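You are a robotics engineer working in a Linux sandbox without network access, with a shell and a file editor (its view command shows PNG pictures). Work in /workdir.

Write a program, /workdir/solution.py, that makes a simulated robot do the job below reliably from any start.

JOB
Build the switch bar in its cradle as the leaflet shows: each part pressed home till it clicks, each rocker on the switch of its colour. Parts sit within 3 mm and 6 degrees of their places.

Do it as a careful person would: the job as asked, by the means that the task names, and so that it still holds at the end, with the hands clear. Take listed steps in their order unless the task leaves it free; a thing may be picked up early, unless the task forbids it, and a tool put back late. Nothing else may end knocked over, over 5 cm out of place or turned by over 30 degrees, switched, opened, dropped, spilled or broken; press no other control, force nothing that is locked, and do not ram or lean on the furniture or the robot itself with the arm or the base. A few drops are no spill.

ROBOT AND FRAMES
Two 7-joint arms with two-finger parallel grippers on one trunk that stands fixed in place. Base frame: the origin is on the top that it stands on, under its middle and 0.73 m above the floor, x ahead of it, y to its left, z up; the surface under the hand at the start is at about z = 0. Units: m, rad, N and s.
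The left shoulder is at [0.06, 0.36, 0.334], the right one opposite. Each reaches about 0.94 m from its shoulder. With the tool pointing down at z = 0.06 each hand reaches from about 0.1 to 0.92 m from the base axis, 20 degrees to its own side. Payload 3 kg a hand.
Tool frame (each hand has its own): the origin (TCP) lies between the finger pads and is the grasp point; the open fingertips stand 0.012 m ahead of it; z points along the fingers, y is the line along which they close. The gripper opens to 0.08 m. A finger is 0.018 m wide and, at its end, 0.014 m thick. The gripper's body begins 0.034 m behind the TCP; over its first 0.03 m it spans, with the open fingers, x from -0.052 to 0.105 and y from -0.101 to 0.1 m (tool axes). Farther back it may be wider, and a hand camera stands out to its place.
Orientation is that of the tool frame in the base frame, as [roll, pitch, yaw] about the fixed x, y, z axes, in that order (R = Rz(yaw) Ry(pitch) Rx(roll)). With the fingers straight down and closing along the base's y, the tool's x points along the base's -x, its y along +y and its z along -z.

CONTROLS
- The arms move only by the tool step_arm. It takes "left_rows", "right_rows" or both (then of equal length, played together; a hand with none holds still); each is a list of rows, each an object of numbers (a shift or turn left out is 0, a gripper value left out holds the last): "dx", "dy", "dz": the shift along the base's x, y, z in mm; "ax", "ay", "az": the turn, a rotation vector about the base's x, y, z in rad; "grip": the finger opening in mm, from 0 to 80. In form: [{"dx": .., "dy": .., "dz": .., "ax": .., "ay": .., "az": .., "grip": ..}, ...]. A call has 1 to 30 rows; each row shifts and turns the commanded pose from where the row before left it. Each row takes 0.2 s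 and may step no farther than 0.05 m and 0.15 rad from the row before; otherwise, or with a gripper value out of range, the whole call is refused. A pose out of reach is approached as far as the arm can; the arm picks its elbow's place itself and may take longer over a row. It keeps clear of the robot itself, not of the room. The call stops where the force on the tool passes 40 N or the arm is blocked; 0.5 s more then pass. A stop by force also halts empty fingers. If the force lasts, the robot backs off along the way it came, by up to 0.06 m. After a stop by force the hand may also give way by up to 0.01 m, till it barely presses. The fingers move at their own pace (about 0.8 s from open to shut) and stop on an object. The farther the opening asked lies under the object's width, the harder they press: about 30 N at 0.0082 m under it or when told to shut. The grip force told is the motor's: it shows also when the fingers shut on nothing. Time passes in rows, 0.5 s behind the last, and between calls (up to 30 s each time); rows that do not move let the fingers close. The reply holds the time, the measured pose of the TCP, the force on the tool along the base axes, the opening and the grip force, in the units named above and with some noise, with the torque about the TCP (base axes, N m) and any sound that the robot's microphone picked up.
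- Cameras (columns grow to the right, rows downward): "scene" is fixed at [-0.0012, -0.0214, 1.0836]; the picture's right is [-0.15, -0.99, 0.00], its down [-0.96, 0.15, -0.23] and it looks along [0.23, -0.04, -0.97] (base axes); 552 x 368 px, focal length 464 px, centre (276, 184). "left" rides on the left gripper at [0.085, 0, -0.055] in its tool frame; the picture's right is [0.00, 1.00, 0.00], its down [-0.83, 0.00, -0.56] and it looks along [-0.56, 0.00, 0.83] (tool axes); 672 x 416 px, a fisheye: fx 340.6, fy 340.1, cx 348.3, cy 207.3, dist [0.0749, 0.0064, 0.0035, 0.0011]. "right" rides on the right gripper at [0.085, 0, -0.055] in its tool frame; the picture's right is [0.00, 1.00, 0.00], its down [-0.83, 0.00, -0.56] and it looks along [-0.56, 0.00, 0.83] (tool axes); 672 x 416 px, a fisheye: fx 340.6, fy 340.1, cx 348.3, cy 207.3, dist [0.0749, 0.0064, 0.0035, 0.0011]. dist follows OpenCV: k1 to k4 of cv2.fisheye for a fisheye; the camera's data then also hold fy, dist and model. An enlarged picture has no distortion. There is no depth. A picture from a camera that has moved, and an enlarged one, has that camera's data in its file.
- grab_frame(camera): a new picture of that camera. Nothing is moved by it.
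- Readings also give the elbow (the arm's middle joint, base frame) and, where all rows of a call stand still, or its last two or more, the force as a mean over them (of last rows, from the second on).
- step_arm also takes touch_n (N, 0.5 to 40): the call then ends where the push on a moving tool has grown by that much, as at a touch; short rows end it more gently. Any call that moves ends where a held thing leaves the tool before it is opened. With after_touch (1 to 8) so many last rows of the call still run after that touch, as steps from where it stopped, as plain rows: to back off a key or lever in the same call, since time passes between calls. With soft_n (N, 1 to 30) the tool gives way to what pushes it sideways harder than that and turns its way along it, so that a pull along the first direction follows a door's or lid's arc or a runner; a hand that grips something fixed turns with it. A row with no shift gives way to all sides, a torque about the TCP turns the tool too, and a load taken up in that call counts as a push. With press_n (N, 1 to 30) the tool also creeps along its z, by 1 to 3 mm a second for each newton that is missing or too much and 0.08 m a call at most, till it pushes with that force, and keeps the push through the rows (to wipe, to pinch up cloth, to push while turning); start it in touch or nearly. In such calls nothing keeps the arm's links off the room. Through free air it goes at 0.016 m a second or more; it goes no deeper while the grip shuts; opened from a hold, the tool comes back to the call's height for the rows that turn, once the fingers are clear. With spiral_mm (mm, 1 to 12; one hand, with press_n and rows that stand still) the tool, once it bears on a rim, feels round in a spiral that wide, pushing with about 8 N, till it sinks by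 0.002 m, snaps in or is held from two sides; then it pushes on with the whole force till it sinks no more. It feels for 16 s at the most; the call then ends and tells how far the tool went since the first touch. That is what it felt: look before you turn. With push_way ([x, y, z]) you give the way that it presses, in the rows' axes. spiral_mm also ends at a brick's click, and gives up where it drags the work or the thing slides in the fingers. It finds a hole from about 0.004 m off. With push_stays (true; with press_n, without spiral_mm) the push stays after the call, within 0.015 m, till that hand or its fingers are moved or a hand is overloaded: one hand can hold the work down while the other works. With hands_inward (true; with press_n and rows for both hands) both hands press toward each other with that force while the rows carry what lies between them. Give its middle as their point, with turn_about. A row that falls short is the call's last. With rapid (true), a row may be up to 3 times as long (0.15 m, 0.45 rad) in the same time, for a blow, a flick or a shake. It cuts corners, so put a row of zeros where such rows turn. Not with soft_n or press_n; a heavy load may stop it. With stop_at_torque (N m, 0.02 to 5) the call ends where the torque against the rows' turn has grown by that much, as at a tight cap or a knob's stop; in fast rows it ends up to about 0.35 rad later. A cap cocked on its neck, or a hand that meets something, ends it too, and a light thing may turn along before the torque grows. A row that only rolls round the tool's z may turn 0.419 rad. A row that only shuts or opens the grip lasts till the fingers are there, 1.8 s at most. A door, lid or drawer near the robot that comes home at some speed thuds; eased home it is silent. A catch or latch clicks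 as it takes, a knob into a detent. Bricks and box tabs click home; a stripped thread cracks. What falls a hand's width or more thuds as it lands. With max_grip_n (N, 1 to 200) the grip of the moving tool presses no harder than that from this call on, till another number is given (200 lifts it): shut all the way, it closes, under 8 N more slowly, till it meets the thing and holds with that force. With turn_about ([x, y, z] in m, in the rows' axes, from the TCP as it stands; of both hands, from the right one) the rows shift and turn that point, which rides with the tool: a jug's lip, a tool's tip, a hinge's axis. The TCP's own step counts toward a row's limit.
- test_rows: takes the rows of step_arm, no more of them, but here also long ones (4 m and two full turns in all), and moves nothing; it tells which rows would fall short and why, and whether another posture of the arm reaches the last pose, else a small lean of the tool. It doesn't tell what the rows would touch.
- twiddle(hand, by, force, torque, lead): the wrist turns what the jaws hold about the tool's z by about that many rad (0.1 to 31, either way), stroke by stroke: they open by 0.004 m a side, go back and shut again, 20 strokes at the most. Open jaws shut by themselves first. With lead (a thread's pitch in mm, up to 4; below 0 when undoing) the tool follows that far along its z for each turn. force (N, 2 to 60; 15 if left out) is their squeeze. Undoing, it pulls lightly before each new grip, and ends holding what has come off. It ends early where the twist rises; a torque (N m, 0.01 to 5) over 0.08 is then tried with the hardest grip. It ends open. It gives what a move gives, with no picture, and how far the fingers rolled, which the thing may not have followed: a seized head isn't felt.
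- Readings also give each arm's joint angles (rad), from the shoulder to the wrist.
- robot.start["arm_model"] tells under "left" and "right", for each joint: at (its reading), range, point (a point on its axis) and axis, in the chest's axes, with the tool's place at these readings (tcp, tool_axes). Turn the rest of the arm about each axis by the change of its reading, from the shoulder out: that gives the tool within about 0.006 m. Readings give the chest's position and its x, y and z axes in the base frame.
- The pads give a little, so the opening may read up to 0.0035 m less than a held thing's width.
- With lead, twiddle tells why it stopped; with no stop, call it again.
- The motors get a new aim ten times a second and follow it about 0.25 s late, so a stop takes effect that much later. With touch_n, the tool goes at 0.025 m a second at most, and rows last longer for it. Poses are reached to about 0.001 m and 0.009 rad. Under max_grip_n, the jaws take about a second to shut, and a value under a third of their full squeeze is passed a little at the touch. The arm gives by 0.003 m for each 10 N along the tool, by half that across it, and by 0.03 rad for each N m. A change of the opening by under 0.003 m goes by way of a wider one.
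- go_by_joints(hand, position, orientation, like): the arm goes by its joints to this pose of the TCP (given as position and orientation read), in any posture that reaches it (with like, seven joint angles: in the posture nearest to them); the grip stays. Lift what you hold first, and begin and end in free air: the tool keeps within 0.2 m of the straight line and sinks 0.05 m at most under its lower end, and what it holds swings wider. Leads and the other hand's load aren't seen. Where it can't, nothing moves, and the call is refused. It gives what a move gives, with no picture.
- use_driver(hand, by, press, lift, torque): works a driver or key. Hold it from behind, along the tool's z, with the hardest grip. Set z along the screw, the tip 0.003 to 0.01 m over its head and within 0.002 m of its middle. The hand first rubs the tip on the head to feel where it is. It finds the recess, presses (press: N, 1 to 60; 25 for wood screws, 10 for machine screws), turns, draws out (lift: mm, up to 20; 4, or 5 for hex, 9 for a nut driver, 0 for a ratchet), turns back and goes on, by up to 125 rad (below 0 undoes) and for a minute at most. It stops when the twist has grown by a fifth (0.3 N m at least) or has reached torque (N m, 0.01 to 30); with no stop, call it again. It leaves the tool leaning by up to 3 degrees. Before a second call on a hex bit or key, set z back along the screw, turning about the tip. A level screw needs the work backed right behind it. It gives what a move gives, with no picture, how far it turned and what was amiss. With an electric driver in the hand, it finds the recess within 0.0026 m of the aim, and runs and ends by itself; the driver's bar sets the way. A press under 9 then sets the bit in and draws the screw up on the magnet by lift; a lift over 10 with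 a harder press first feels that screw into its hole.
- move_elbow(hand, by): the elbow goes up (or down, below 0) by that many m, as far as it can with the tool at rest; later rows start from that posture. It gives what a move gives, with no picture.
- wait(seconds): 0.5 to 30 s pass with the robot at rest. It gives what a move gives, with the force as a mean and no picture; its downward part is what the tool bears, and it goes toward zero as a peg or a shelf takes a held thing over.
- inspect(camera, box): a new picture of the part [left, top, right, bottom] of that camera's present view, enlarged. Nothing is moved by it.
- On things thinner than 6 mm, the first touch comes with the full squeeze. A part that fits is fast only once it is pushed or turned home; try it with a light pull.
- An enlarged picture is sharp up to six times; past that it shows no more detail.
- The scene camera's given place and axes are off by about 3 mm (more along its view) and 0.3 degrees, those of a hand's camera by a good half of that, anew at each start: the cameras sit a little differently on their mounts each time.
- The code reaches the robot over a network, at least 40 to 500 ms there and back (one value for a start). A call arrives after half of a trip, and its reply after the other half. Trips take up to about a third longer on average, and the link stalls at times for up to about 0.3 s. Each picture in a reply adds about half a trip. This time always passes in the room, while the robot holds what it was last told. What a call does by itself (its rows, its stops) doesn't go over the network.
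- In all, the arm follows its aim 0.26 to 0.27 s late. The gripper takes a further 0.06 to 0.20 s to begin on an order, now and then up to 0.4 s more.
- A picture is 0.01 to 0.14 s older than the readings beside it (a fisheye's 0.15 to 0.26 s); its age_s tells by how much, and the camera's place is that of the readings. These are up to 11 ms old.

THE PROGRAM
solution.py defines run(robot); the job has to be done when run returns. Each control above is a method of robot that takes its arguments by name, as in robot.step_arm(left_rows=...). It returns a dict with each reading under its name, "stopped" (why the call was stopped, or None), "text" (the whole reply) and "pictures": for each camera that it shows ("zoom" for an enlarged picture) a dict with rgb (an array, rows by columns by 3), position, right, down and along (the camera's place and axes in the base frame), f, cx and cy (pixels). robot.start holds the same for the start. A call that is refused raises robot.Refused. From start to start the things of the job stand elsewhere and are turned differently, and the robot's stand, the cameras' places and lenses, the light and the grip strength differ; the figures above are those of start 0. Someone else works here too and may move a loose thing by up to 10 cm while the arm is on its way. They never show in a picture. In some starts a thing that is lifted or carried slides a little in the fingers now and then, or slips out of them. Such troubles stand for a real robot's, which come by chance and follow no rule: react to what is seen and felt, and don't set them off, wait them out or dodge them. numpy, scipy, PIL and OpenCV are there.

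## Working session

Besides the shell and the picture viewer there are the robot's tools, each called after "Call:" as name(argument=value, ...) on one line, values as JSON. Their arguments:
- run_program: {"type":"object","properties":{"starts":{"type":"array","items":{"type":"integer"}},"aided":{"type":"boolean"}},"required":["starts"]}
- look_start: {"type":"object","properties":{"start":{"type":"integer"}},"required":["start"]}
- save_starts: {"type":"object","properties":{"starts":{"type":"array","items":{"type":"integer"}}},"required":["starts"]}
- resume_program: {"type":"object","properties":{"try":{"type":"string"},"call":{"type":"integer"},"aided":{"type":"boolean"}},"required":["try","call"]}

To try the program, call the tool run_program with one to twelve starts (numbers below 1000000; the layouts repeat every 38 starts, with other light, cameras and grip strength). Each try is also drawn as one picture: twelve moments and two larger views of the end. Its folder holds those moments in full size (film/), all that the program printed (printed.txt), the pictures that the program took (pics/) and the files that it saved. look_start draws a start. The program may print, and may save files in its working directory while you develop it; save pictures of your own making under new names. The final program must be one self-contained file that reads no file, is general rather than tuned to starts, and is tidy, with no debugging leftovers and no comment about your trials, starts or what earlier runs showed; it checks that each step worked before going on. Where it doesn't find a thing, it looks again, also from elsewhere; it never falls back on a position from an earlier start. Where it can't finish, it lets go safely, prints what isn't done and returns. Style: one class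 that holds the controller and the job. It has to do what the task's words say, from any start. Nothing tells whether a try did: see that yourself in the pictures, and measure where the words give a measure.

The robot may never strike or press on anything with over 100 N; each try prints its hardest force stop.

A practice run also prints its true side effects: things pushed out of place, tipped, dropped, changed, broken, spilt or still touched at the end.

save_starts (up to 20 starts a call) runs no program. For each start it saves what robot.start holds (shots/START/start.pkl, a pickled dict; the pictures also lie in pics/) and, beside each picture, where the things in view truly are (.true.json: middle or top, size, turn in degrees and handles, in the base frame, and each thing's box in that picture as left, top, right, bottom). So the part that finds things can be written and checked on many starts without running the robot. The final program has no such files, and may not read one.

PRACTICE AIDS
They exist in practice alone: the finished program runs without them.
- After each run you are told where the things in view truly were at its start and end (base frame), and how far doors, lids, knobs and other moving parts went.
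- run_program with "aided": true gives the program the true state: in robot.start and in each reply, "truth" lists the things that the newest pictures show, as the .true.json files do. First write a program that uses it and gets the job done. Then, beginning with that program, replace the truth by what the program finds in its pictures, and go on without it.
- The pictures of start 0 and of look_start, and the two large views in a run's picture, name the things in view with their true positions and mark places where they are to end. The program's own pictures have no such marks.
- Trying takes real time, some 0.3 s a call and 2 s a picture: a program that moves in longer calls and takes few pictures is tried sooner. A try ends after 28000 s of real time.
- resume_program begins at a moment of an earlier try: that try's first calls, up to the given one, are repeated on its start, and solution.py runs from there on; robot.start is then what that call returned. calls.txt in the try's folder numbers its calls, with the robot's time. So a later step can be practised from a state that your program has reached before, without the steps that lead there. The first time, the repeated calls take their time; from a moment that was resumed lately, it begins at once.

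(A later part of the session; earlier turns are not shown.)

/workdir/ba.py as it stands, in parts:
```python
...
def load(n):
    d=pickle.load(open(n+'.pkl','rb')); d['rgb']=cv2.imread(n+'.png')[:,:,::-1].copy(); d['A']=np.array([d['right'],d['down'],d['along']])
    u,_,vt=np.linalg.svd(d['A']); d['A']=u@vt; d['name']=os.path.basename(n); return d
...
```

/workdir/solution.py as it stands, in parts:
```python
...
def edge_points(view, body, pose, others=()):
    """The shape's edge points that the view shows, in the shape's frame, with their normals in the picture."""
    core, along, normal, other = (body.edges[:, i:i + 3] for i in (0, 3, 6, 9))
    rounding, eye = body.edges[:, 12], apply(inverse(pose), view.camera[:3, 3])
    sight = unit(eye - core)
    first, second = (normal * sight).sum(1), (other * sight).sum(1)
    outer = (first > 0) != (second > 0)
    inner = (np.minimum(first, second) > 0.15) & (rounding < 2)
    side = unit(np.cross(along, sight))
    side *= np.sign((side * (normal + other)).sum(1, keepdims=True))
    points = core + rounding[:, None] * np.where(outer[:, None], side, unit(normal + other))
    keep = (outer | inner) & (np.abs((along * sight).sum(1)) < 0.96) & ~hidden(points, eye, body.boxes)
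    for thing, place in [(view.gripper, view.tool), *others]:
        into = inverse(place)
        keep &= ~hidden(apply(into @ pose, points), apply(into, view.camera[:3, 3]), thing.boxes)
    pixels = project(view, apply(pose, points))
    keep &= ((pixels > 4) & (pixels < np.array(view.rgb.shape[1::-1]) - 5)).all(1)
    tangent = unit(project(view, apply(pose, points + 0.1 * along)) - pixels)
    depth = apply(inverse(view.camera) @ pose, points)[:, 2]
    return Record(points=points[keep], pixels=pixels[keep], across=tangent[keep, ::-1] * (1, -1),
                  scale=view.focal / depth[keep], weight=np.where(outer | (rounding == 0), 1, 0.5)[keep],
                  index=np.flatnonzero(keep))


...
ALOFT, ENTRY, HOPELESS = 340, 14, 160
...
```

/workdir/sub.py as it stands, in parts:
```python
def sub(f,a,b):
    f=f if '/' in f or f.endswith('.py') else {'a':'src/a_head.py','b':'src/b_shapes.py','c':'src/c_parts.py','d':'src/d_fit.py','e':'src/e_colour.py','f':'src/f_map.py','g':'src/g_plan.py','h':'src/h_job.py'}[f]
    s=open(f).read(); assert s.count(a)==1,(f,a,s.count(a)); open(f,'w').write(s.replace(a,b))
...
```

```bash
cd /workdir; sed -n 1,310p src/h_job.py
```

```text
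# ---------------------------------------------------------------- the controller and the job

FLANGE = -110 * Z
PICTURE_SIZE, LENS_CENTRE = np.array([672, 416]), np.array([348, 207])
PARKING = {"left": frame(330, 600, 360, 0.7) @ DOWN, "right": frame(330, -600, 360, -0.7) @ DOWN}
OVERVIEWS = {"right": ((410, -360), (170, -360), (130, -80), (410, -50)), "left": ((410, 240), (150, 200))}
OTHER_OVERVIEWS = {"right": ((320, -500), (290, -210)), "left": ((290, 80), (340, 400))}
HOVER = {False: 45, True: 80}
PLAY = [0.6, 0.6, 0, 0, 0, 0.006]
ALOFT, ENTRY, HOPELESS = 340, 14, 160
FIRM_PRESSES, RESTING_FORCE, ARM_STIFFNESS = (13, 19, 25), 4 * Z, np.array([4, 4, 2.5])


class SwitchBarBuilder:
    """Finds the parts with the hand cameras and fits them into the cradle in the order of the leaflet."""

    def __init__(self, robot):
        self.robot = robot
        self.tool, self.force, self.width, self.joints, self.elbow, self.cast = {}, {}, {}, {}, {}, {}
        self.mount = {hand: MOUNT for hand in FEET}
        self.cradle, self.rest, self.parts = cradle_part(), rest_part(), leaflet_parts()
        self.bar, self.working = None, None
        self.clutter = np.full(MAP_CELLS, LEAFLET_HEIGHT, np.float32)
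        self.clicked = False
        self.note(robot.wait(seconds=0.5))
        self.aim, self.arrivals = dict(self.tool), dict.fromkeys(FEET, 1)

    # ------------------------------------------------------------ moving

    def note(self, reply):
        for hand in FEET:
            self.tool[hand] = frame(*np.multiply(reply[hand + "_position"], 1000))
            self.tool[hand][:3, :3] = Rotation.from_euler("xyz", reply[hand + "_orientation"]).as_matrix()
            self.width[hand], self.elbow[hand] = reply[hand + "_width"] * 1000, reply[hand + "_elbow"][2] * 1000
            self.force[hand], self.joints[hand] = reply[hand + "_wrist_force"], reply[hand + "_joint angles"]
        for sound in re.findall("snap|click|pop", " ".join(re.findall("heard:.*", reply["text"]))):
            self.clicked = sound != "pop"
        return reply

    def send(self, hand, rows, **options):
        """Plays the rows; tells whether they all ran as asked."""
        for first in range(0, len(rows), 30):
            reply = self.note(self.robot.step_arm(**{hand + "_rows": rows[first:first + 30]}, **options))
            cut_short = reply["stopped"] or "out of reach" in reply["text"]
            if cut_short or "press_n" in options:
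                self.aim[hand], self.arrivals[hand] = self.tool[hand], 1
            if cut_short:
                return False
        return True

    def rows_through(self, hand, poses, step):
        rows = []
        for start, end in zip([self.aim[hand], *poses], poses):
            shift, rotation = end[:3, 3] - start[:3, 3], rotation_between(start, end)
            count = int(max(np.linalg.norm(shift), 340 * np.linalg.norm(rotation)) / step) + 1
            rows += [dict(zip(("dx", "dy", "dz", "ax", "ay", "az"), (np.r_[shift, rotation] / count).tolist()))] * count
        return rows

    def follow(self, hand, poses, step, grip=None, **options):
        """Goes through the poses. The arm lands a little beside its aim, so the aim is averaged over arrivals."""
        rows = self.rows_through(hand, poses, step) + [{}]
        if grip is not None:
            rows[0] = dict(rows[0], grip=float(grip))
        if not self.send(hand, rows, **options):
            return False
        self.arrivals[hand] += 1
        share, aim, reached = max(1 / self.arrivals[hand], 0.15), poses[-1], self.tool[hand]
        wrist = apply(aim, FLANGE)
        self.aim[hand] = (frame(*share * (apply(reached, FLANGE) - wrist))
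                          @ turn(share * rotation_between(aim, reached), wrist) @ aim)
        return True

    def lower(self, hand, target, height, beyond, step, force):
        """Goes to a height above the target, then straight down until it is there or feels the force."""
        if not self.follow(hand, [frame(z=height) @ target], 5, touch_n=5):
            return False
        slant = (self.tool[hand] - self.aim[hand])[:3, :3] @ FLANGE
        target = frame(*slant) @ target
        target[:3, :3] = self.aim[hand][:3, :3]
        heights = [height - 1, -beyond] if beyond else [height - 1, 4, 2.5, 1.5, 0.7, 0]
        return self.follow(hand, [frame(z=z) @ target for z in heights], step, touch_n=force)

    def set_grip(self, hand, opening):
        return self.send(hand, [{"grip": float(opening)}, {}])

    def open_resting(self, hand, opening):
        """Eases a push till the hand only rests on the thing, and opens so: a catch gives way to a slight pull."""
        ease = (self.force[hand] - RESTING_FORCE) / ARM_STIFFNESS
        self.send(hand, [dict(zip(("dx", "dy", "dz"), ease.tolist())), {}, {}])
        self.send(hand, [{"dz": -0.1}, {"grip": float(opening)}, {}])
        self.aim[hand], self.arrivals[hand] = self.tool[hand], 1

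    def things(self, but=None):
        return [thing for thing in (self.cradle, self.rest, *self.parts) if thing.pose is not None and thing is not but]

    def known(self, but=None):
        return [(thing.body, thing.pose) for thing in self.things(but)]

    def heights(self, but=None):
        return np.maximum(self.clutter, height_map(self.known(but)))

    def maps(self, but):
        """The heights of all the other things, with a narrow, a middling and a wide margin round them."""
        heights = self.heights(but)
        return [grown(heights, margin) for margin in (1, 3, 8)]

    def headroom(self, but=None):
        """The surface that a travelling hand stays over."""
        return grown(np.maximum(self.heights(but), LOOSE_HEIGHT), 4) + 10

    def verdict(self, hand, poses):
        """What the robot says about going through the poses."""
        try:
            return self.robot.test_rows(**{hand + "_rows": self.rows_through(hand, poses, np.inf)})["text"]
        except self.robot.Refused:
            return ""

    def in_reach(self, hand, poses):
        return "every row is in reach" in self.verdict(hand, poses)

    def change_posture(self, hand, poses):
        """Rises as high as the arm lets it, then goes by the joints to the first of the poses that it can."""
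        self.raise_elbow(hand)
        for height in (ALOFT, 250, 170, 110):
            top = frame(z=height - self.aim[hand][2, 3]) @ self.aim[hand]
            if height > self.aim[hand][2, 3] + 10 and self.in_reach(hand, [top]):
                self.follow(hand, [top], 35)
        for pose in poses if self.tool[hand][2, 3] > 100 else ():
            with contextlib.suppress(self.robot.Refused):
                reply = self.note(self.robot.go_by_joints(
                    hand=hand, position=(pose[:3, 3] / 1000).tolist(), like=easiest_posture(hand, pose).joints,
                    orientation=Rotation.from_matrix(pose[:3, :3]).as_euler("xyz").tolist()))
                self.aim[hand], self.arrivals[hand] = self.tool[hand], 1
                return not reply["stopped"]
        return False

    def raise_elbow(self, hand):
        """The elbow stays as low as an awkward pose has left it, unless it is brought up again."""
        sag = easiest_posture(hand, self.tool[hand]).elbow - self.elbow[hand]
        if sag > 20:
            with contextlib.suppress(self.robot.Refused):
                self.note(self.robot.move_elbow(hand=hand, by=sag / 1000))
                self.aim[hand], self.arrivals[hand] = self.tool[hand], 1

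    def route(self, hand, goal, points, headroom, then):
        """Poses to the goal that are in reach: on the direct way, or else wide round the arms' feet and the mast."""
        start = self.aim[hand]
        for stops in ([start, goal], [start, backed_off(start), backed_off(goal), goal]):
            legs = [way(hand, a, b, points, headroom) for a, b in zip(stops, stops[1:])]
            poses = [pose for leg in legs for pose in leg[:-1:2]] + legs[-1][-1:]
            if self.in_reach(hand, [*thinned(poses), *then]):
                return poses
        return None

    def travel(self, hand, goal, load=None, grip=None, then=()):
        """Goes over everything to the goal, or to as far above it as it takes to stay clear, in a posture from which
        the poses that come then are in reach."""
        points, headroom = hand_points(round(grip or self.width[hand])), self.headroom(load)
        if load:
            points = np.vstack([points, apply(load.grip, lattice(load.body))])
        else:
            self.raise_elbow(hand)
        ends = arm_terms(hand, goal), arm_terms(hand, self.aim[hand]), np.zeros(6)
        aloft = [arm_pose(hand, [400, np.clip(a[1], -0.8, 0.8), ALOFT, np.clip(b[3], -2, 2), 0, 0])
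                 for b in ends for a in ends]
        fresh_starts = [[], aloft, [frame(z=max(0, 120 - goal[2, 3])) @ goal]]
        wound_up = abs(self.joints[hand][2]) > 1.7 or abs(self.joints[hand][4]) > 1.9
        if wound_up and not load and np.linalg.norm((goal - self.aim[hand])[:3, 3]) > 60:
            fresh_starts[:2] = aloft, []
        for starts in fresh_starts:
            if starts and not self.change_posture(hand, starts):
                continue
            poses = self.route(hand, goal, points, headroom, then)
            if poses:
                arrived = self.follow(hand, poses, 35 if load else 48, grip)
                if arrived and not load:
                    self.raise_elbow(hand)
                return arrived
        return False

    def park(self, hand):
        parked = np.linalg.norm((self.tool[hand] - PARKING[hand])[:3, 3]) < 20
        return parked or self.travel(hand, PARKING[hand]) or self.travel(hand, PARKING[hand])

    def call_on(self, hand):
        """Parks the other hand; tells whether it is out of the way."""
        self.working = hand
        return self.park("left" if hand == "right" else "right")

    # ------------------------------------------------------------ looking

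    def look(self, hand, points=None, half=166):
        """An enlarged picture from the hand's camera that takes in the points, or else the middle of its view."""
        tool, middle = self.tool[hand], LENS_CENTRE
        if points is not None:
            seen = apply(inverse(tool @ self.mount[hand]), points)
            angle = np.arctan2(np.hypot(*seen[:, :2].T), seen[:, 2])[:, None]
            pixels = (LENS_CENTRE + unit(seen[:, :2]) * 340 * angle * (1 + 0.075 * angle ** 2)).clip(0, PICTURE_SIZE)
            middle, half = (pixels.min(0) + pixels.max(0)) / 2, int(np.clip(np.ptp(pixels, axis=0).max() / 2, 56, 200))
        middle = np.clip(middle.astype(int), half, PICTURE_SIZE - half)
        zoom = self.robot.inspect(camera=hand, box=np.r_[middle - half, middle + half].tolist())["pictures"]["zoom"]
        view = Record(hand=hand, rgb=zoom["rgb"], tool=tool, camera=tool @ self.mount[hand], focal=zoom["f"],
                      centre=np.array([zoom["cx"], zoom["cy"]]) - 0.5, width=self.width[hand],
                      gripper=gripper(self.width[hand], 0.8),
                      log=np.log(cv2.GaussianBlur(zoom["rgb"].astype(np.float32), (0, 0), 0.7) + 8))
        view.free = unhidden(view)
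        return view

    def look_at(self, hand, thing, pose, margin):
        return self.look(hand, apply(pose, solid(*(thing.size / 2 + (margin, margin, 0))).hulls[0] + thing.middle))

    def overview(self, places):
        """Pictures straight down on these places, from high up."""
        views = []
        for hand, spots in places.items():
            self.call_on(hand)
            taken = []
            for x, y in spots:
                self.travel(hand, frame(x + 30, y, 420) @ turn(0.5 * Y) @ DOWN @ frame(*-MOUNT[:3, 3]), grip=80)
                taken.append(self.look(hand))
            if hand not in self.cast:
                self.cast[hand] = colour_cast(taken)
            for view in taken:
                view.maps = colour_maps(view, self.cast[hand])
            views += taken
        return views

    def calibrate(self, hand):
        """Finds how the camera sits on the hand, and just where the cradle is, from views from all sides."""
        self.call_on(hand)
        views, (x, y, _) = [], self.cradle.pose[:3, 3]
        bearing = np.arctan2(y - FEET[hand][1], x - FEET[hand][0]) + EASY_TWIST[hand]
        for twist, side, leaning in ((-2.0, 55, True), (-0.7, -45, False), (0.5, -55, True), (1.8, 45, False)):
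            poses = [frame(x, y, 0, bearing + twist + extra) @ frame(45 - 30 * lean, aside, 100 + 45 * lean)
                     @ turn(0.25 * lean * Y) @ DOWN
                     for extra in (0, -0.3, 0.3) for lean in (leaning, not leaning) for aside in (side, -side)]
            self.travel(hand, min(poses, key=lambda pose: max(2, strain(hand, pose))))
            views.append(self.look_at(hand, self.cradle, self.cradle.pose, 10))
        correction, pose, left = camera_correction(views, self.cradle.body, self.cradle.pose)
        if left < 0.25:
            self.mount[hand], self.cradle.pose = self.mount[hand] @ correction, pose
        return left < 0.25

    def identify(self, views):
        """Gives each part the likeliest place in the views that nothing else has."""
        matches = []
        for thing in self.parts:
            lie, most = frame(z=REST_HEIGHT if thing.kind in ON_REST else 0), 14 if thing.kind == "module" else 6
            matches += [(*match, thing) for match in sightings(views, thing, [lie], most)]
        for score, pose, thing in sorted(matches, key=lambda match: -match[0]):
            gaps = [np.linalg.norm(apply(other.pose, other.middle) - apply(pose, thing.middle))
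                    for other in self.things()]
            if thing.pose is None and score > 0.35 and min(gaps) > 12:
                thing.pose = pose

    def survey(self):
        """Finds the cradle, the cameras' places on the hands, the parts and whatever else is on the table."""
        views = []
        for places in (OVERVIEWS, OTHER_OVERVIEWS):
            views += self.overview(places)
            found = sightings(views, self.cradle, [frame()], 4)
            if found and found[0][0] > 0.4:
                break
        else:
            return False
        self.cradle.pose = min(twins(self.cradle, found[0][1]), key=lambda pose: pose[1, 0])
        self.clutter = clutter_map(views, self.known())
        if not all(self.calibrate(hand) or self.calibrate(hand) for hand in ("left", "right")):
            return False
        self.bar = self.cradle.pose
        views = [from_camera(view, view.tool @ self.mount[view.hand]) for view in views]
        self.identify(views)
        frames = [thing.pose[:2, 3] for thing in self.things() if thing.kind in ON_REST]
        if len(frames) == 2:
            self.rest.pose = frame(*np.mean(frames, 0), 0, np.arctan2(*(frames[1] - frames[0])[::-1]))
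        self.clutter = clutter_map(views, self.known())
        return True

    def close_view(self, view, thing):
        view.maps = colour_maps(view, self.cast[view.hand])
        return without(view, thing, self.things(thing))

    def examine(self, thing, point):
        """Looks at a point from four sides. Gives how surely the thing lies there, and its pose."""
        headroom, reach, views = self.headroom(), np.linalg.norm(thing.size) / 2 + 12, []
        tours = {hand: vantage_points(hand, point, headroom) for hand in FEET}
        hand = min(FEET, key=lambda side: tours[side][0])
        for tool in tours[hand][1] if self.call_on(hand) else ():
            if self.travel(hand, tool, grip=80):
                views.append(self.close_view(self.look(hand, point + solid(reach, reach, 15).hulls[0]), thing))
        if len(views) < 2:
            return 0.0, None
        near = [(body, pose) for body, pose in self.known() if np.linalg.norm(pose[:2, 3] - point[:2]) < 240]
        score, pose = locate(views, thing, point, near)
        for floor in (0, REST_HEIGHT) if thing.long else (0,):
            if apart(thing, pose, levelled(thing, pose, floor)) < 3:
                pose = levelled(thing, pose, floor)
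        return score, pose

    def find(self, thing, near):
        """Looks for the thing near a place, then farther and farther off, and then takes fainter likenesses too."""
        def doubted(match):
            return match[0] * (0.4 if heights_under(self.clutter, apply(match[1], thing.middle)) > 5 else 1)

        thing.pose, tried, matches = None, [], []
        spots = [(hand, spot) for places in (OVERVIEWS, OTHER_OVERVIEWS) for hand in places for spot in places[hand]]
        for count, (hand, spot) in enumerate(sorted(spots, key=lambda pair: np.linalg.norm(pair[1] - near[:2])), 1):
            view = without(self.overview({hand: [spot]})[0], thing, self.things())
```

```bash
cd /workdir; sed -n 311,600p src/h_job.py; cat src/i_run.py; cat mk.py; cat dbg.py e0.py
```

```text
            suspects = [match for match in sightings([view], thing, resting_lies(thing), 8) if doubted(match) > 0.02
                        and all(np.linalg.norm(apply(match[1], thing.middle) - point) > 20 for point in tried)]
            if suspects and doubted(max(suspects, key=doubted)) > 0.15 / count:
                tried.append(apply(max(suspects, key=doubted)[1], thing.middle))
                matches += [match for match in [self.examine(thing, tried[-1])] if match[0]]
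            if matches and doubted(max(matches, key=doubted)) > 0.35 / count:
                thing.likeness, thing.pose = max(matches, key=doubted)
                if heights_under(self.clutter, apply(thing.pose, thing.middle)) > 5:
                    self.clutter[grown(height_map([(thing.body, thing.pose)]), 10) > 0] = 0
                return True
        return False

    def look_closely(self, hand, thing):
        """Corrects the thing's pose from the hand above it; tells whether it is there."""
        view, before = self.close_view(self.look_at(hand, thing, thing.pose, 14), thing), thing.pose
        score, pose = settle(view, thing, before)
        if upright(before) or score < thing.likeness / 2:
            score, pose = max((score, pose), sighting(view, thing, [before], apply(before, thing.middle), 12),
                              key=lambda match: match[0])
        if score < min(0.3, thing.likeness / 3):
            return False
        if thing.period == 0 and abs(pose[2, 2]) > 0.99:
            pose = frame(*(pose - before)[:3, 3]) @ before
        thing.pose = min(twins(thing, pose), key=lambda twin: np.linalg.norm(rotation_between(before, twin)))
        return True

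    def look_in_hand(self, hand, thing):
        points = apply(thing.grip, solid(*(thing.size / 2 + 5)).hulls[0] + thing.middle).clip(-60, 85)
        return self.look(hand, apply(self.tool[hand], points))

    def seen_in_seat(self, hand, thing):
        """Tells whether the thing shows in its seat; if so, finds where the bar lies within the cradle's play."""
        view = self.look_at(hand, self.parts[0], self.bar @ frame(z=25), 5)
        built = [other for other in self.parts if other.home or other is thing]
        body = join(*[moved(other.body, other.seat) for other in built])
        bar, _ = refine([view], body, self.bar, PLAY, [(self.cradle.body, self.cradle.pose)])
        _, agreement = refine([view], thing.body, bar @ thing.seat, PLAY, self.known(thing))
        self.agreement = agreement
        if agreement > 0.42:
            self.bar = bar
            for other in built:
                other.pose = bar @ other.seat
        return agreement > 0.42

    def look_again(self, hand, thing):
        """Checks the seat from other sides; forgets where the thing is if it doesn't show there."""
        for tool in vantage_points(hand, apply(thing.pose, thing.middle), self.headroom())[1]:
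            if self.travel(hand, tool) and self.seen_in_seat(hand, thing):
                return True
        thing.pose = None
        return False

    # ------------------------------------------------------------ planning

    def clearing(self, thing, grasp, hand, maps):
        """A pose on open table to set the thing down at and take it well from, rolled toward upright."""
        held = turn(Y * grasp.roll) @ inverse(grasp.level) @ grasp.pose
        fingers = apply(held @ inverse(grasp.grip), hand_points(grasp.opening))
        sink = min(apply(held, thing.corners)[:, 2].min(), fingers[:, 2].min() - 1.2)
        held = frame(*-apply(held, thing.middle)[:2], -sink) @ held
        room, places = ndimage.distance_transform_edt(maps[0] == 0), []
        wanted = np.linalg.norm(thing.size) / 2 + (45 if upright(held) else 90)
        for x, y in itertools.product(range(170, 471, 30), range(-330, 301, 30)):
            cost = max(0, wanted - heights_under(room, np.array([x, y]))) / 2
            places.append((cost + np.hypot(x - grasp.pose[0, 3], y - grasp.pose[1, 3]) / 80, x, y))
        next_grasps = [other for other in grasps(thing, frame()) if other.cost == 0][:2]
        best = np.inf, None
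        for (cost, x, y), yaw in itertools.product(sorted(places)[:40], np.arange(12) * np.pi / 6):
            if cost + 1 > best[0]:
                break
            goal = frame(x, y, 0, yaw) @ held
            tool, flat = goal @ inverse(grasp.grip), frame(x, y, 0, heading(goal))
            cost += strain(hand, tool) + crowding(maps, grasp.opening, tool)
            cost += 5 * max(0, overlap(maps[2], lattice(thing.body), goal))
            if cost < best[0]:
                cost += min(crowding(maps, other.opening, flat @ other.tool) + strain(side, flat @ other.tool)
                            for other in next_grasps for side in FEET)
            best = min(best, (cost, goal), key=lambda choice: choice[0])
        return best[1]

    def options(self, thing, maps, failures):
        """The ways to bring the thing into its seat, or else to a clearing to take it anew from there; best first."""
        waiting = []
        for grasp in sorted(grasps(thing, thing.pose), key=lambda grasp: grasp.cost):
            waiting.sort(key=lambda option: option.total)
            while waiting and waiting[0].total < grasp.cost:
                yield waiting.pop(0)
            crowded = grasp.cost + crowding(maps, grasp.opening, grasp.tool)
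            for hand in FEET if crowded < HOPELESS else ():
                taking = crowded + strain(hand, grasp.tool) + (0 if hand == self.working else 1.5)
                taking += sum(repetition(failed, hand, grasp.tool) for failed in failures)
                choices = [(taking + DETOUR * (grasp.fitting + thing.moves / 2), None)]
                for goal in twins(thing, self.bar @ thing.seat) if grasp.fitting else ():
                    tool = goal @ inverse(grasp.grip)
                    choices.append((taking + strain(hand, tool) + 6 * max(0, overlap(maps[1], HAND_BODY, tool)), goal))
                total, goal = min(choices, key=lambda choice: choice[0])
                if total < HOPELESS:
                    waiting.append(Record(**vars(grasp), hand=hand, goal=goal, seats=goal is not None, total=total))
        yield from sorted(waiting, key=lambda option: option.total)

    def plan(self, thing, failures):
        """The best of the options that the arm has a posture for."""
        maps, refused = self.maps(thing), []
        for option in self.options(thing, maps, failures):
            hand, tool = option.hand, option.tool
            if any(hand == other.hand and np.allclose(tool, other.tool) for other in refused) or not self.call_on(hand):
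                continue
            if (strain(hand, tool) < 12 or "no clear posture" not in self.verdict(hand, [tool])
                    or self.route(hand, tool, hand_points(option.opening), maps[2], [tool])):
                if not option.seats:
                    option.goal = self.clearing(thing, option, hand, maps)
                return option
            refused.append(option)
            if len(refused) > 80:
                break
        return None

    # ------------------------------------------------------------ handling

    def holds(self, plan):
        return abs(self.width[plan.hand] + 0.7 - plan.width) < min(2.2, plan.width / 2)

    def is_empty(self, hand):
        return self.width[hand] < 1

    def rise(self, hand, height):
        return self.follow(hand, [frame(z=z) @ self.aim[hand] for z in (2, 5, 10, 17, height)], 12)

    def take(self, thing, plan, shift):
        """Goes down round the thing and grips it; tells whether it has it."""
        hand, tool = plan.hand, shift @ plan.tool
        down = self.lower(hand, tool, 30, 0, 3, 4)
        if not down and (self.tool[hand] - tool)[2, 3] < 2:
            down = self.follow(hand, [frame(z=1.5) @ self.aim[hand]], 3)
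        if down:
            self.set_grip(hand, 0)
            if self.holds(plan):
                return True
            self.set_grip(hand, plan.opening)
        self.rise(hand, 45)
        return False

    def learn_grip(self, thing, plan):
        """Measures how the thing sits in the fingers while it still lies where it was taken. Tells whether its
        edges across the fingers show where they should, as they don't if it was moved just before."""
        tool, middle = self.tool[plan.hand], apply(thing.pose, thing.middle)
        squeezed = tool @ plan.grip
        shift = plan.level[:3, 1] * (plan.level[:3, 1] @ (apply(squeezed, thing.middle) - middle))
        pose = frame(*shift) @ turn(Z * rotation_between(thing.pose, squeezed)[2], middle) @ thing.pose
        thing.grip = inverse(tool) @ pose
        view = self.look_in_hand(plan.hand, thing)
        pose, agreement = refine([view], crosswise(thing.body, thing.grip), pose, [0.7, 0.7, 0, 0, 0, 0])
        pose, _ = refine([view], thing.body, pose, [0.7, 0.7, 0, 0, 0, 0.006 if thing.period else 0])
        thing.grip = inverse(tool) @ pose
        thing.look = refine([in_hand(view)], thing.body, thing.grip, HELD)[0]
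        self.agreement = agreement
        return agreement > 0.3

    def check_grip(self, hand, thing):
        """Follows what the thing has slid in the fingers."""
        look = held_pose(self.look_in_hand(hand, thing), thing.body, thing.look)
        thing.grip, thing.look = look @ inverse(thing.look) @ thing.grip, look

    def press_home(self, thing, plan):
        """Lowers the thing into its seat till it clicks; tells whether it is home and free of the fingers."""
        hand = plan.hand
        for attempt in range(3):
            self.check_grip(hand, thing)
            target = plan.goal @ inverse(thing.grip)
            self.clicked = False
            self.lower(hand, target, ENTRY + 2, 8, 1.3, thing.handling.force)
            if attempt and not self.clicked and not self.is_down(thing, plan):
                self.send(hand, [{}] * 3, press_n=thing.handling.force, spiral_mm=3, push_way=[0, 0, -1])
            if self.make_fast(thing, plan):
                return True
            self.follow(hand, [frame(z=ENTRY + 12) @ target], 4)
            if not self.holds(plan):
                break
        return False

    def is_down(self, thing, plan):
        return apply(self.tool[plan.hand] @ thing.grip, thing.middle)[2] - apply(plan.goal, thing.middle)[2] < 2.5

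    def make_fast(self, thing, plan):
        """Presses the thing firmly and opens the fingers; takes hold and presses harder if it pops off its catch."""
        for force in FIRM_PRESSES:
            if not self.clicked and not self.is_down(thing, plan):
                break
            self.send(plan.hand, [{}] * 4, press_n=force, push_way=[0, 0, -1])
            self.clicked |= thing.kind == "box"
            if self.clicked:
                self.open_resting(plan.hand, plan.width + thing.handling.play)
                if self.clicked:
                    return True
                self.set_grip(plan.hand, 0)
                thing.grip = inverse(self.tool[plan.hand]) @ plan.goal
        return False

    def let_go(self, plan):
        self.set_grip(plan.hand, plan.opening)
        self.rise(plan.hand, 45)

    def set_down(self, thing, plan, places):
        """Sets the held thing down on the first of the places that it gets to, or else straight under the hand."""
        hand, thing.pose = plan.hand, None
        for place in places:
            tool = place @ inverse(thing.grip)
            if self.is_empty(hand) or self.travel(hand, frame(z=ENTRY + 12) @ tool, thing, then=[tool]):
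                break
        if not self.is_empty(hand):
            height = apply(self.tool[hand] @ thing.grip, thing.corners)[:, 2].min()
            self.lower(hand, frame(z=-height) @ self.aim[hand], min(height, 15), 3, 2, 3)
            pose, thing.moves = self.tool[hand] @ thing.grip, thing.moves + 1
            standing = upright(plan.pose) and apart(thing, pose, levelled(thing, pose, 0)) < 3
            if standing and self.holds(plan) and not plan.seats:
                thing.pose, thing.likeness = levelled(thing, pose, 0), 1.0
        self.let_go(plan)

    def pick(self, thing, plan, failures):
        """Takes hold of the thing, if it still lies as it was seen; tells whether it has it."""
        hand, planned = plan.hand, thing.pose if thing.period else plan.pose
        thing.pose = planned
        if not self.travel(hand, frame(z=HOVER[thing.long]) @ plan.tool, grip=plan.opening, then=[plan.tool]):
            failures.append(plan)
            return False
        if not self.look_closely(hand, thing):
            thing.pose = None
            return False
        if np.abs(apply(thing.pose, thing.corners) - apply(planned, thing.corners)).max() > 4:
            return False
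        if self.take(thing, plan, thing.pose @ inverse(planned)):
            if not plan.seats:
                thing.grip = plan.grip
                return True
            if self.learn_grip(thing, plan) or sum(repetition(failed, hand, plan.tool) > 0 for failed in failures) > 1:
                return True
            self.let_go(plan)
            thing.pose = None
        failures.append(plan)
        return False

    def deliver(self, thing, plan):
        """Carries the held thing to its goal; tells whether that is its seat and it is home there."""
        hand, origin, target = plan.hand, self.tool[plan.hand] @ thing.grip, plan.goal @ inverse(thing.grip)
        self.rise(hand, 24)
        if plan.seats and self.holds(plan):
            arrived = self.travel(hand, frame(z=ENTRY + 12) @ target, thing, then=[target])
            if arrived and self.holds(plan) and self.press_home(thing, plan):
                thing.pose = plan.goal
                self.rise(hand, 45)
                self.follow(hand, [frame(z=30) @ self.aim[hand]], 12, grip=80)
                return self.seen_in_seat(hand, thing) or self.look_again(hand, thing)
        if plan.seats and not self.is_empty(hand):
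            plan.goal = self.clearing(thing, plan, hand, self.maps(thing))
        self.set_down(thing, plan, [plan.goal, origin])
        return False

    def fit(self, thing):
        """Brings one part home, wherever it gets to on the way; tells whether it did."""
        failures, last_seen = [], self.bar[:3, 3]
        for _ in range(20):
            if thing.moves > 6 or thing.pose is None and not self.find(thing, last_seen):
                break
            last_seen, plan = thing.pose[:3, 3], self.plan(thing, failures)
            if plan is None:
                break
            if self.pick(thing, plan, failures):
                thing.home, last_seen = self.deliver(thing, plan), self.tool[plan.hand][:3, 3]
                if thing.home:
                    break
        return thing.home

    def build(self):
        try:
            if self.survey():
                all(self.fit(thing) for thing in self.parts)
            else:
                print("The cradle wasn't found.")
        except self.robot.Refused as refusal:
            print("The robot refused a call:", refusal)
        for hand in FEET:
            self.park(hand)
        missing = [thing.name for thing in self.parts if not thing.home]
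        print("Not fitted: " + ", ".join(missing) if missing else "The switch bar is built.")


def run(robot):
    SwitchBarBuilder(robot).build()
import sys,glob
s=''.join(open(f).read() for f in sorted(glob.glob('/workdir/src/*.py')))
if len(sys.argv)>1: s+='\n\n'+''.join(open(f).read() for f in sys.argv[1:])
open('/workdir/solution.py','w').write(s); compile(s,'s','exec')
import pickle,time
np.set_printoptions(suppress=True,precision=1,linewidth=200)
LOG=open('log.txt','w')
def log(*a): print(*a,file=LOG,flush=True)
def six(T): return np.r_[T[:3,3],Rotation.from_matrix(T[:3,:3]).as_rotvec()/DEG]
class Dev(SwitchBarBuilder):
    limit=2500; n=0; t=0; now=''; events=[]
    def event(self,s): self.events.append(f'{self.now}:{s}'); log('  ## EVENT',s)
    def note(self,reply):
        r=super().note(reply); self.reply=r; self.t=r['time_s']; known=('left_','right_','chest','time_s','left joints','right joints')
        extra=[l[:220] for l in r['text'].split('\n') if not l.startswith(known) and 'as was asked' not in l and 'stops so far' not in l]
        if extra: log('   !',r['time_s'],extra)
        if 'left the tool' in r['text']:
            p=self.tool[self.working][:3,3]; g=self.taken; goal=self.bar@self.thing.seat
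            self.event(f'DROP(t{self.t-g[0]:.0f} d{np.linalg.norm((p-g[1])[:2]):.0f} left{np.linalg.norm((p-goal[:3,3])[:2]):.0f} z{p[2]:.0f})')
        if self.t>self.limit: raise SystemExit('time')
        if 'out of reach' in r['text']: self.event('reach')
        if 'heard: pop' in r['text']: self.event('POP')
        if 'blocked' in str(r['stopped']): self.event('blocked')
        return r
    def look(self,hand,*a,**k):
        v=super().look(hand,*a,**k); Dev.n+=1; v.n=Dev.n
        pickle.dump(dict(jpg=cv2.imencode('.jpg',v.rgb,[cv2.IMWRITE_JPEG_QUALITY,97,cv2.IMWRITE_JPEG_SAMPLING_FACTOR,cv2.IMWRITE_JPEG_SAMPLING_FACTOR_444])[1],**{k:getattr(v,k) for k in('hand','tool','camera','focal','centre','width')},cast=self.cast.get(hand),parts=[(t.name,t.pose,getattr(t,'grip',None),t.home,getattr(t,'look',None)) for t in self.parts],bar=self.bar,cradle=self.cradle.pose,now=self.now,by=sys._getframe(2).f_code.co_name),open(f'v{Dev.n:03d}.pkl','wb'))
        return v
    def truth(self,thing):
        r=self.robot.grab_frame(camera='scene'); t=r.get('truth') or []; t=t['things'] if isinstance(t,dict) else t
        for x in t:
            if all(w in x['name'] for w in thing.name.split() if w not in('first','second')): log('   truth',{k:v for k,v in x.items() if k!='box'})
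    def state(self): pickle.dump({k:getattr(self,k) for k in('cast','mount','cradle','parts','bar')}|{'clutter':self.clutter.astype(np.float16)},open(f'state_{self.now.replace(" ","_")}.pkl','wb'))
    def calibrate(self,hand):
        r=super().calibrate(hand); T=self.mount[hand]@inverse(MOUNT); log('cal',hand,r,six(T),'cradle',self.cradle.pose[:2,3],round(heading(self.cradle.pose)/DEG,2)); return r
    def verdict(self,hand,poses):
        r=super().verdict(hand,poses); self.tests+=1
        if 'every row' not in r: log('   test',hand,len(poses),'%.0f'%strain(hand,poses[-1]),six(poses[-1])[:3],r[r.find('('):][:60],'| NO' if 'no clear' in r else '| alt')
        return r
    tests=0
    def change_posture(self,hand,pose):
        r=super().change_posture(hand,pose); self.event('joints' if r else 'JOINTS?'); log('   q',self.reply[hand+'_joint angles']); return r
    def raise_elbow(self,hand):
        e,t=self.elbow[hand],self.t; super().raise_elbow(hand)
        if self.t>t: log('   elbow %.0f -> %.0f (%.0f) %.0fs'%(e,self.elbow[hand],easiest_posture(hand,self.tool[hand]).elbow,self.t-t),self.reply[hand+'_joint angles'])
    def plan(self,thing,failures):
        self.tests=0; t0=time.process_time(); p=super().plan(thing,failures)
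        if p is None: self.event('noplan'); return p
        log(f' plan t={self.t} {p.hand} seats={p.seats} cost {p.total:.0f} strain {strain(p.hand,p.tool):.0f} pitch {p.pitch/DEG:.0f} roll {p.roll/DEG:.0f} w{p.width:.0f} open {p.opening} at',thing.pose[:3,3],'tests',self.tests,'cpu %.0f'%(time.process_time()-t0))
        if not p.seats: self.event('roll' if abs(p.roll)>.5 else 'reloc')
        return p
    def look_closely(self,hand,thing):
        b=thing.pose; r=super().look_closely(hand,thing); log(f' hover v{Dev.n}',r,six(inverse(b)@thing.pose))
        if not r: self.event('gone')
        return r
    def find(self,thing,near):
        r=super().find(thing,near); log(f' find v{Dev.n}',r,near,six(thing.pose) if r else '')
        self.truth(thing)
        if not r: self.event('lost')
        return r
    def examine(self,thing,point):
        s,p=super().examine(thing,point); log(f' examine v{Dev.n}',point,'%.2f'%s,*((apply(p,thing.middle),'tilt %.0f'%(np.arccos(p[2,2].clip(-1,1))/DEG)) if s else ()))
        if s and not upright(p): self.event('tilt%.0f'%(np.arccos(p[2,2].clip(-1,1))/DEG))
        return s,p
    def take(self,thing,plan,shift):
        r=super().take(thing,plan,shift); self.taken=self.t,self.tool[plan.hand][:3,3]; log(' take',r,'w %.1f'%self.width[plan.hand],six(inverse(shift@plan.tool)@self.tool[plan.hand]))
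        if not r: self.event('miss')
        return r
    def learn_grip(self,thing,plan):
        r=super().learn_grip(thing,plan); self.taken=self.t,self.tool[plan.hand][:3,3]; log(f' grip v{Dev.n}',six(thing.grip@inverse(plan.grip)),'bias',six(thing.look@inverse(thing.grip)),'agree %.2f'%self.agreement)
        if not r: self.event('badgrip')
        return r
    def check_grip(self,hand,thing):
        g=thing.grip; super().check_grip(hand,thing); d=six(thing.grip@inverse(g)); log(f' slid v{Dev.n}',d,'w %.1f'%self.width[hand])
        if np.abs(d[:3]).max()>1.2 or np.abs(d[3:]).max()>3: self.event('slid%.0f'%d[2])
    def send(self,hand,rows,**o):
        r=super().send(hand,rows,**o)
        if self.pressing and o:
            th,pl=self.pressing; log('   ',{k:v for k,v in o.items() if k!='push_way'},len(rows),r,six(inverse(pl.goal)@self.tool[hand]@th.grip),'F',self.reply[hand+'_wrist_force'],'click' if self.clicked else '')
        if 'spiral_mm' in o: self.event('spiral')
        return r
    pressing=None
    def open_resting(self,hand,opening):
        a=self.tool[hand]; super().open_resting(hand,opening); log('    open',(self.tool[hand]-a)[:3,3],'F',self.force[hand],'w %.1f'%self.width[hand])
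    def press_home(self,thing,plan):
        self.pressing=thing,plan; r=super().press_home(thing,plan); self.pressing=None; log(' home',r)
        if not r: self.event('nothome')
        return r
    def seen_in_seat(self,hand,thing):
        r=super().seen_in_seat(hand,thing); log(f' bar v{Dev.n}',six(inverse(self.cradle.pose)@self.bar)[[0,1,5]].round(2).tolist(),'%.2f'%self.agreement)
        if self.agreement<.55: self.event('seat%.2f'%self.agreement)
        return r
    def fit(self,thing):
        self.thing=thing; self.now=thing.name; log('==',thing.name,'t',self.t); self.state(); r=super().fit(thing)
        if not r: self.event('FAIL')
        return r
import sys
def run(robot):
    j=Dev(robot)
    try: j.build()
    finally: print(' '.join(j.events)[:600])
```

```bash
cd /workdir; ls shots | head -80 | tr '\n' ' '; ls runs/044_start55 runs/044_start55/pics; ls runs/043_start37 | head -30; ls runs | tr '\n' ' '
```

```text
0 1 10 11 12 13 14 15 16 17 18 19 2 20 21 22 23 24 25 26 27 28 29 3 30 31 32 33 34 35 36 37 38 39 4 5 6 7 8 9 runs/044_start55:
pics

runs/044_start55/pics:
000_left.json
000_left.png
000_right.json
000_right.png
000_scene.json
000_scene.png
calls.txt
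film
film.png
log.txt
pics
printed.txt
solution.py
state_back_box.pkl
state_blue_rocker.pkl
state_blue_strip.pkl
state_blue_switch.pkl
state_dimmer.pkl
state_face_plate.pkl
state_first_outlet.pkl
state_grid.pkl
state_knob.pkl
state_lens.pkl
state_pilot.pkl
state_red_rocker.pkl
state_red_strip.pkl
state_red_switch.pkl
state_second_outlet.pkl
v001.pkl
v002.pkl
v003.pkl
v004.pkl
v005.pkl
v006.pkl
v007.pkl
v008.pkl
002_start1 004_start0 005_start0 006_start0 007_start0 008_start0 009_start38 009_start39 010_start40 010_start41 010_start42 010_start43 010_start44 010_start45 010_start46 010_start47 010_start48 010_start49 010_start50 010_start51 011_start52 011_start53 011_start54 011_start55 011_start56 011_start57 011_start58 011_start59 011_start60 011_start61 011_start62 011_start63 012_start64 012_start65 012_start66 012_start67 012_start68 012_start69 012_start70 012_start71 012_start72 012_start73 012_start74 012_start75 013_start0 014_start0 015_start0 016_start0 017_start0 018_start0 019_start0 020_start0 020_start49 021_start0 022_start0 023_start0 024_start0 025_start1 025_start2 025_start3 025_start4 026_start1 026_start10 026_start13 026_start14 026_start15 026_start17 026_start20 026_start5 026_start6 026_start7 026_start8 026_start9 027_start9 028_start13 028_start36 028_start9 029_start11 029_start12 029_start13 029_start16 029_start19 029_start35 029_start36 029_start9 030_start0 031_start12 031_start13 031_start18 031_start19 031_start33 031_start35 031_start36 031_start9 032_start14 032_start16 032_start17 032_start18 032_start19 032_start33 032_start36 032_start4 032_start5 032_start9 033_start36 034_start14 034_start18 034_start21 034_start22 034_start23 034_start24 034_start25 034_start26 034_start27 034_start36 035_start24 036_start24 037_start24 038_start24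 039_start24 040_start24 041_start24 042_start24 043_start11 043_start14 043_start23 043_start28 043_start29 043_start30 043_start31 043_start32 043_start34 043_start37 044_start55 
```

View /workdir/runs/044_start55/pics/000_right.png

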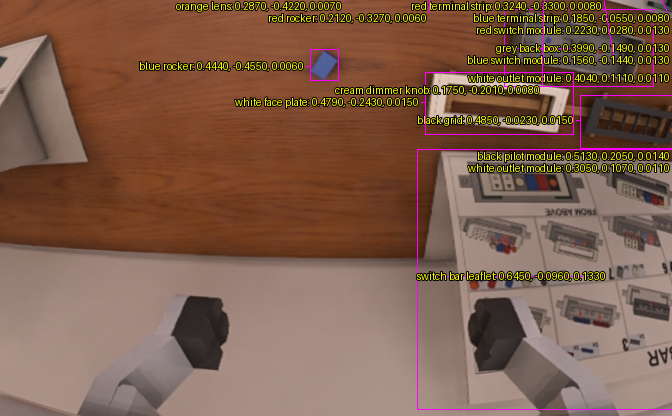

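```bash
cd /workdir; ls shots/5 shots/5/pics; python - <<'E'
import json
t=json.load(open('shots/5/pics/000_scene.true.json')) if __import__('os').path.exists('shots/5/pics/000_scene.true.json') else None
if t:
    t=t['things'] if isinstance(t,dict) else t
    for x in t:
        if 'leaf' in x['name']: print(x)
E
cat t7.py; ls runs/012_start64 runs/012_start64/pics | head -40
```

```text
shots/5:
pics
start.pkl

shots/5/pics:
000_left.json
000_left.png
000_left.true.json
000_right.json
000_right.png
000_right.true.json
000_scene.json
000_scene.png
000_scene.true.json
{'name': 'switch bar leaflet', 'centre': [0.641, -0.008, 0.133], 'size': [0.42, 0.193, 0.265], 'yaw': -91.0, 'tilt': 0, 'foot_top_z': [0.0, 0.265], 'box': [269, 38, 432, 234]}
from dev import *
ims=[]
for a in sys.argv[1:]:
    s,n=a.split(':'); r=R(s) if '_' not in s else 'runs/'+s
    for k in n.split(','):
        v=lv(r,int(k)); im=cv2.resize(((v.rgb/255.)**.7*255).astype(np.uint8),(450,450),interpolation=cv2.INTER_AREA); cv2.putText(im,f'{s}:{k}',(5,15),0,.5,(255,255,0)); ims.append(im)
save(ims,3)
runs/012_start64:
calls.txt
film.png
printed.txt
s0.pkl
s0.png
s1.pkl
s1.png
s2.pkl
s2.png
s3.pkl
s3.png
s4.pkl
s4.png
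s5.pkl
s5.png
solution.pyls: cannot access 'runs/012_start64/pics': No such file or directory
```

```bash
cd /workdir; cat > lf.py <<'E'
import json,cv2,numpy as np
ims=[]
for s in range(38):
    d=f'shots/{s}/pics/000_scene'
    t=json.load(open(d+'.true.json')); t=t['things'] if isinstance(t,dict) else t
    L=[x for x in t if 'leaf' in x['name']]
    if not L: print(s,'none'); continue
    L=L[0]; c=json.load(open(d+'.json')); im=cv2.imread(d+'.png')
    yaw=np.radians(L['yaw']); u=np.array([np.cos(yaw),np.sin(yaw),0]); w=np.array([-u[1],u[0],0])
    if w[0]<0: w=-w
    if u[1]>0: u=-u
    C=np.array(L['centre']); C[2]=0
    P=[C+a*u*0.21+b*w*0.0705+np.array([0,0,z]) for a,b,z in((-1,0.63,.265),(1,0.63,.265),(1,-1.37,0),(-1,-1.37,0))]
    R=np.array([c['right'],c['down'],c['along']]); q=(np.array(P)-c['position'])@R.T
    px=q[:,:2]/q[:,2:]*c['f']+[c['cx'],c['cy']]
    H=cv2.getPerspectiveTransform(np.float32(px),np.float32([[0,0],[300,0],[300,210],[0,210]]))
    o=cv2.warpPerspective(im,H,(300,220),flags=cv2.INTER_CUBIC); cv2.putText(o,str(s),(3,16),0,.6,(0,255,255),2); ims.append(o)
while len(ims)%6: ims.append(ims[0]*0)
cv2.imwrite('v/leaf.png',np.vstack([np.hstack(ims[i:i+6]) for i in range(0,len(ims),6)]))
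E
python lf.py; ls v | head
```

```text
15 none
21 none
37 none
a.png
b.png
l19
l36
lay.png
leaf.png
loc0.pkl
loc1.pkl
loc10.pkl
loc11.pkl
```

View /workdir/v/leaf.png

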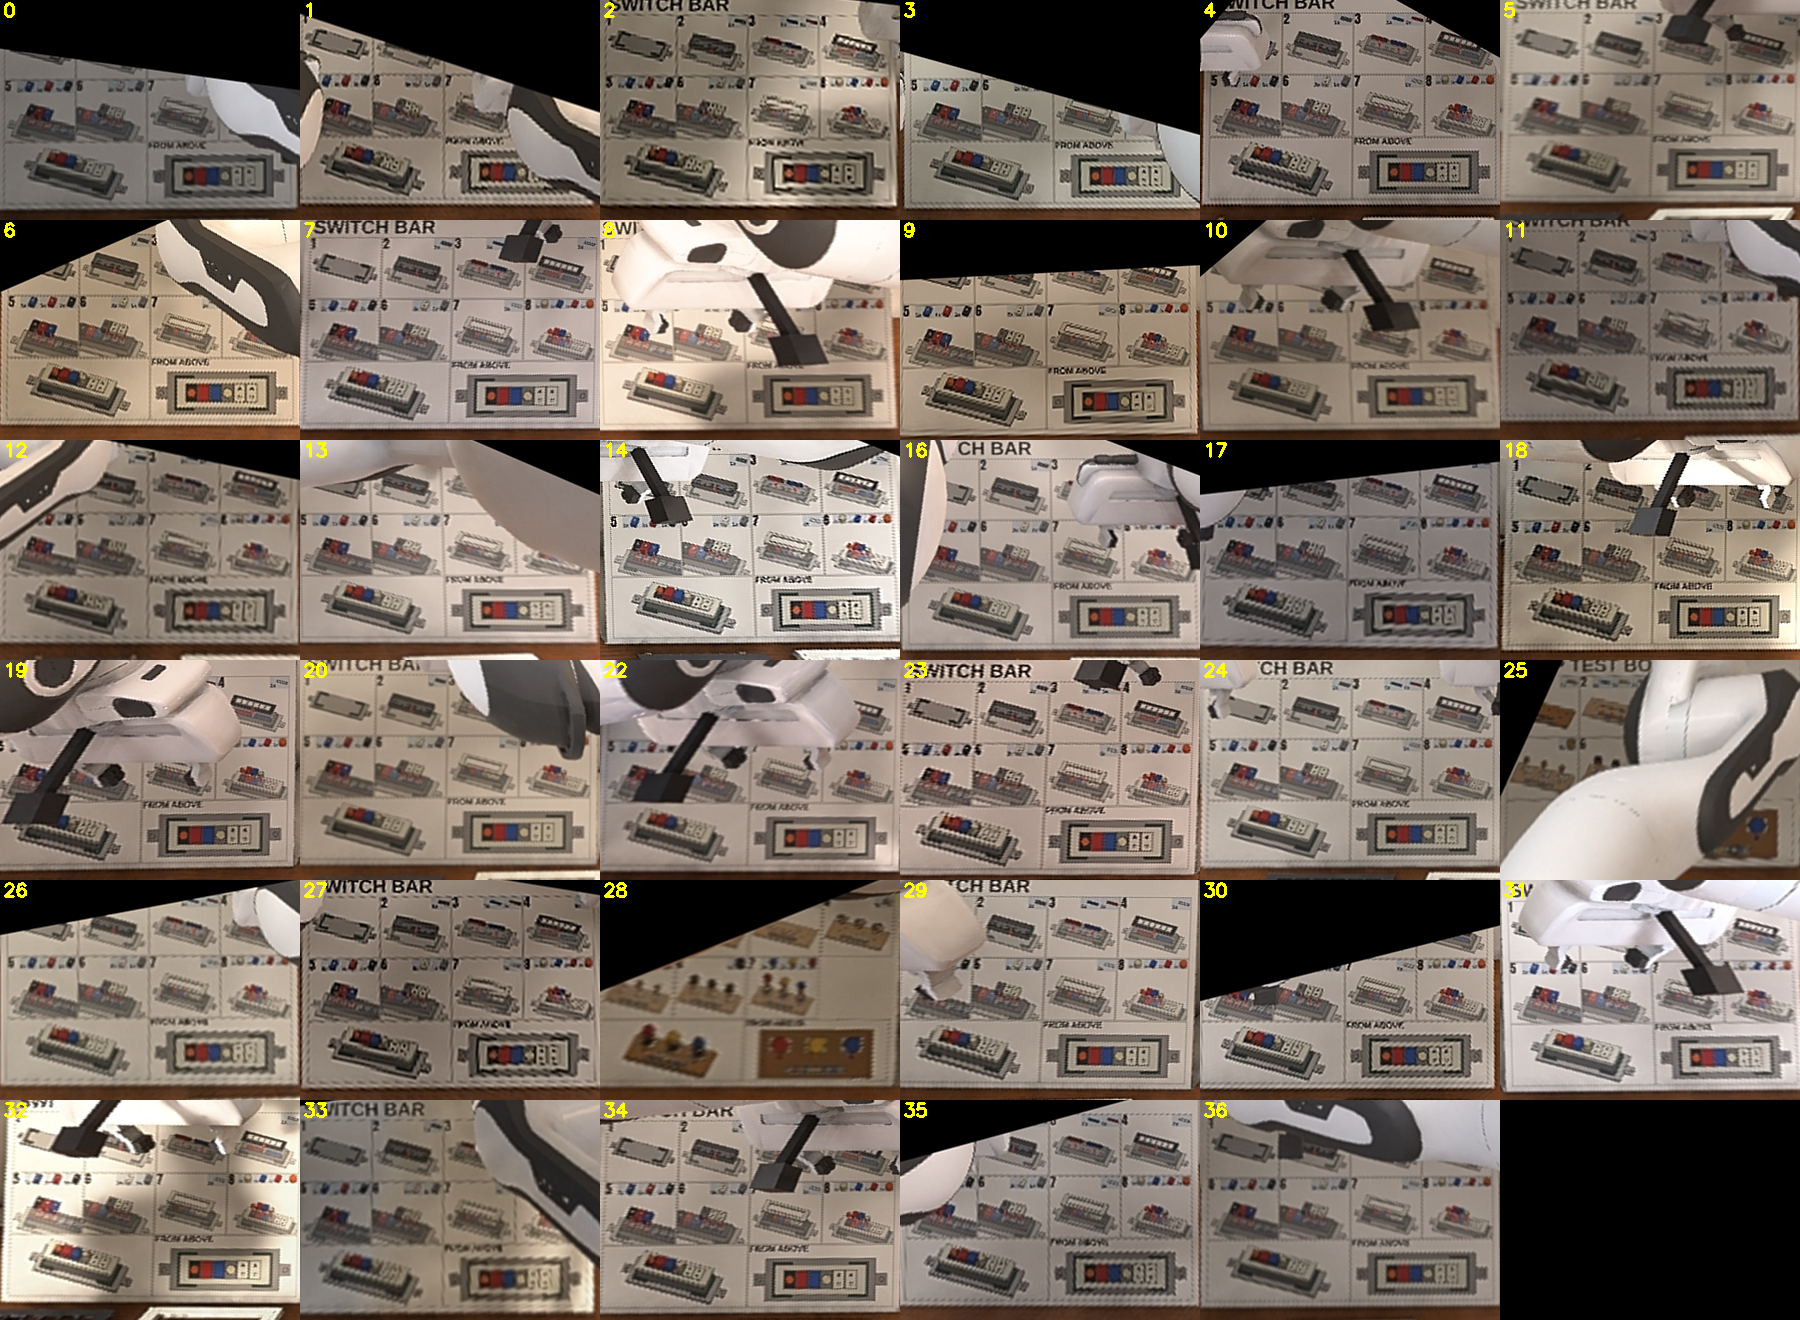

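```bash
cd /workdir; cat sub.py; cp -r src src_043b; python - <<'E'
from sub import *
sub('h',"        self.agreement = agreement\n        if agreement > 0.42:","        if agreement > SEATED:")
sub('h',"        return agreement > 0.42\n","        return agreement > SEATED\n")
sub('h',"        self.agreement = agreement\n        return agreement > 0.3","        return agreement > 0.3")
sub('h',"ALOFT, ENTRY, HOPELESS = 340, 14, 160\n","ALOFT, ENTRY, HOPELESS, SEATED = 340, 14, 160, 0.42\n")
sub('d',"""weight=np.where(outer | (rounding == 0), 1, 0.5)[keep],
                  index=np.flatnonzero(keep))""","""weight=np.where(outer | (rounding == 0), 1, 0.5)[keep])""")
E
python mk.py; awk 'length>120{print FILENAME": "FNR": "length}' solution.py; python -m pyflakes solution.py 2>&1 | head; grep -n "\.index" src/*.py dbg.py; grep -o "handling\.[a-z]*" solution.py | sort | uniq -c
```

```text
def sub(f,a,b):
    f=f if '/' in f or f.endswith('.py') else {'a':'src/a_head.py','b':'src/b_shapes.py','c':'src/c_parts.py','d':'src/d_fit.py','e':'src/e_colour.py','f':'src/f_map.py','g':'src/g_plan.py','h':'src/h_job.py'}[f]
    s=open(f).read(); assert s.count(a)==1,(f,a,s.count(a)); open(f,'w').write(s.replace(a,b))
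def between(f,a,b,new):
    f=f if '/' in f or f.endswith('.py') else {'a':'src/a_head.py','b':'src/b_shapes.py','c':'src/c_parts.py','d':'src/d_fit.py','e':'src/e_colour.py','f':'src/f_map.py','g':'src/g_plan.py','h':'src/h_job.py'}[f]
    s=open(f).read(); i=s.index(a); j=s.index(b,i+1) if b else len(s); open(f,'w').write(s[:i]+new+s[j:])
solution.py: 546: 121
solution.py: 943: 121
python3.13: No module named pyflakes
      2 handling.force
      2 handling.grip
      1 handling.play
      2 handling.tips
```

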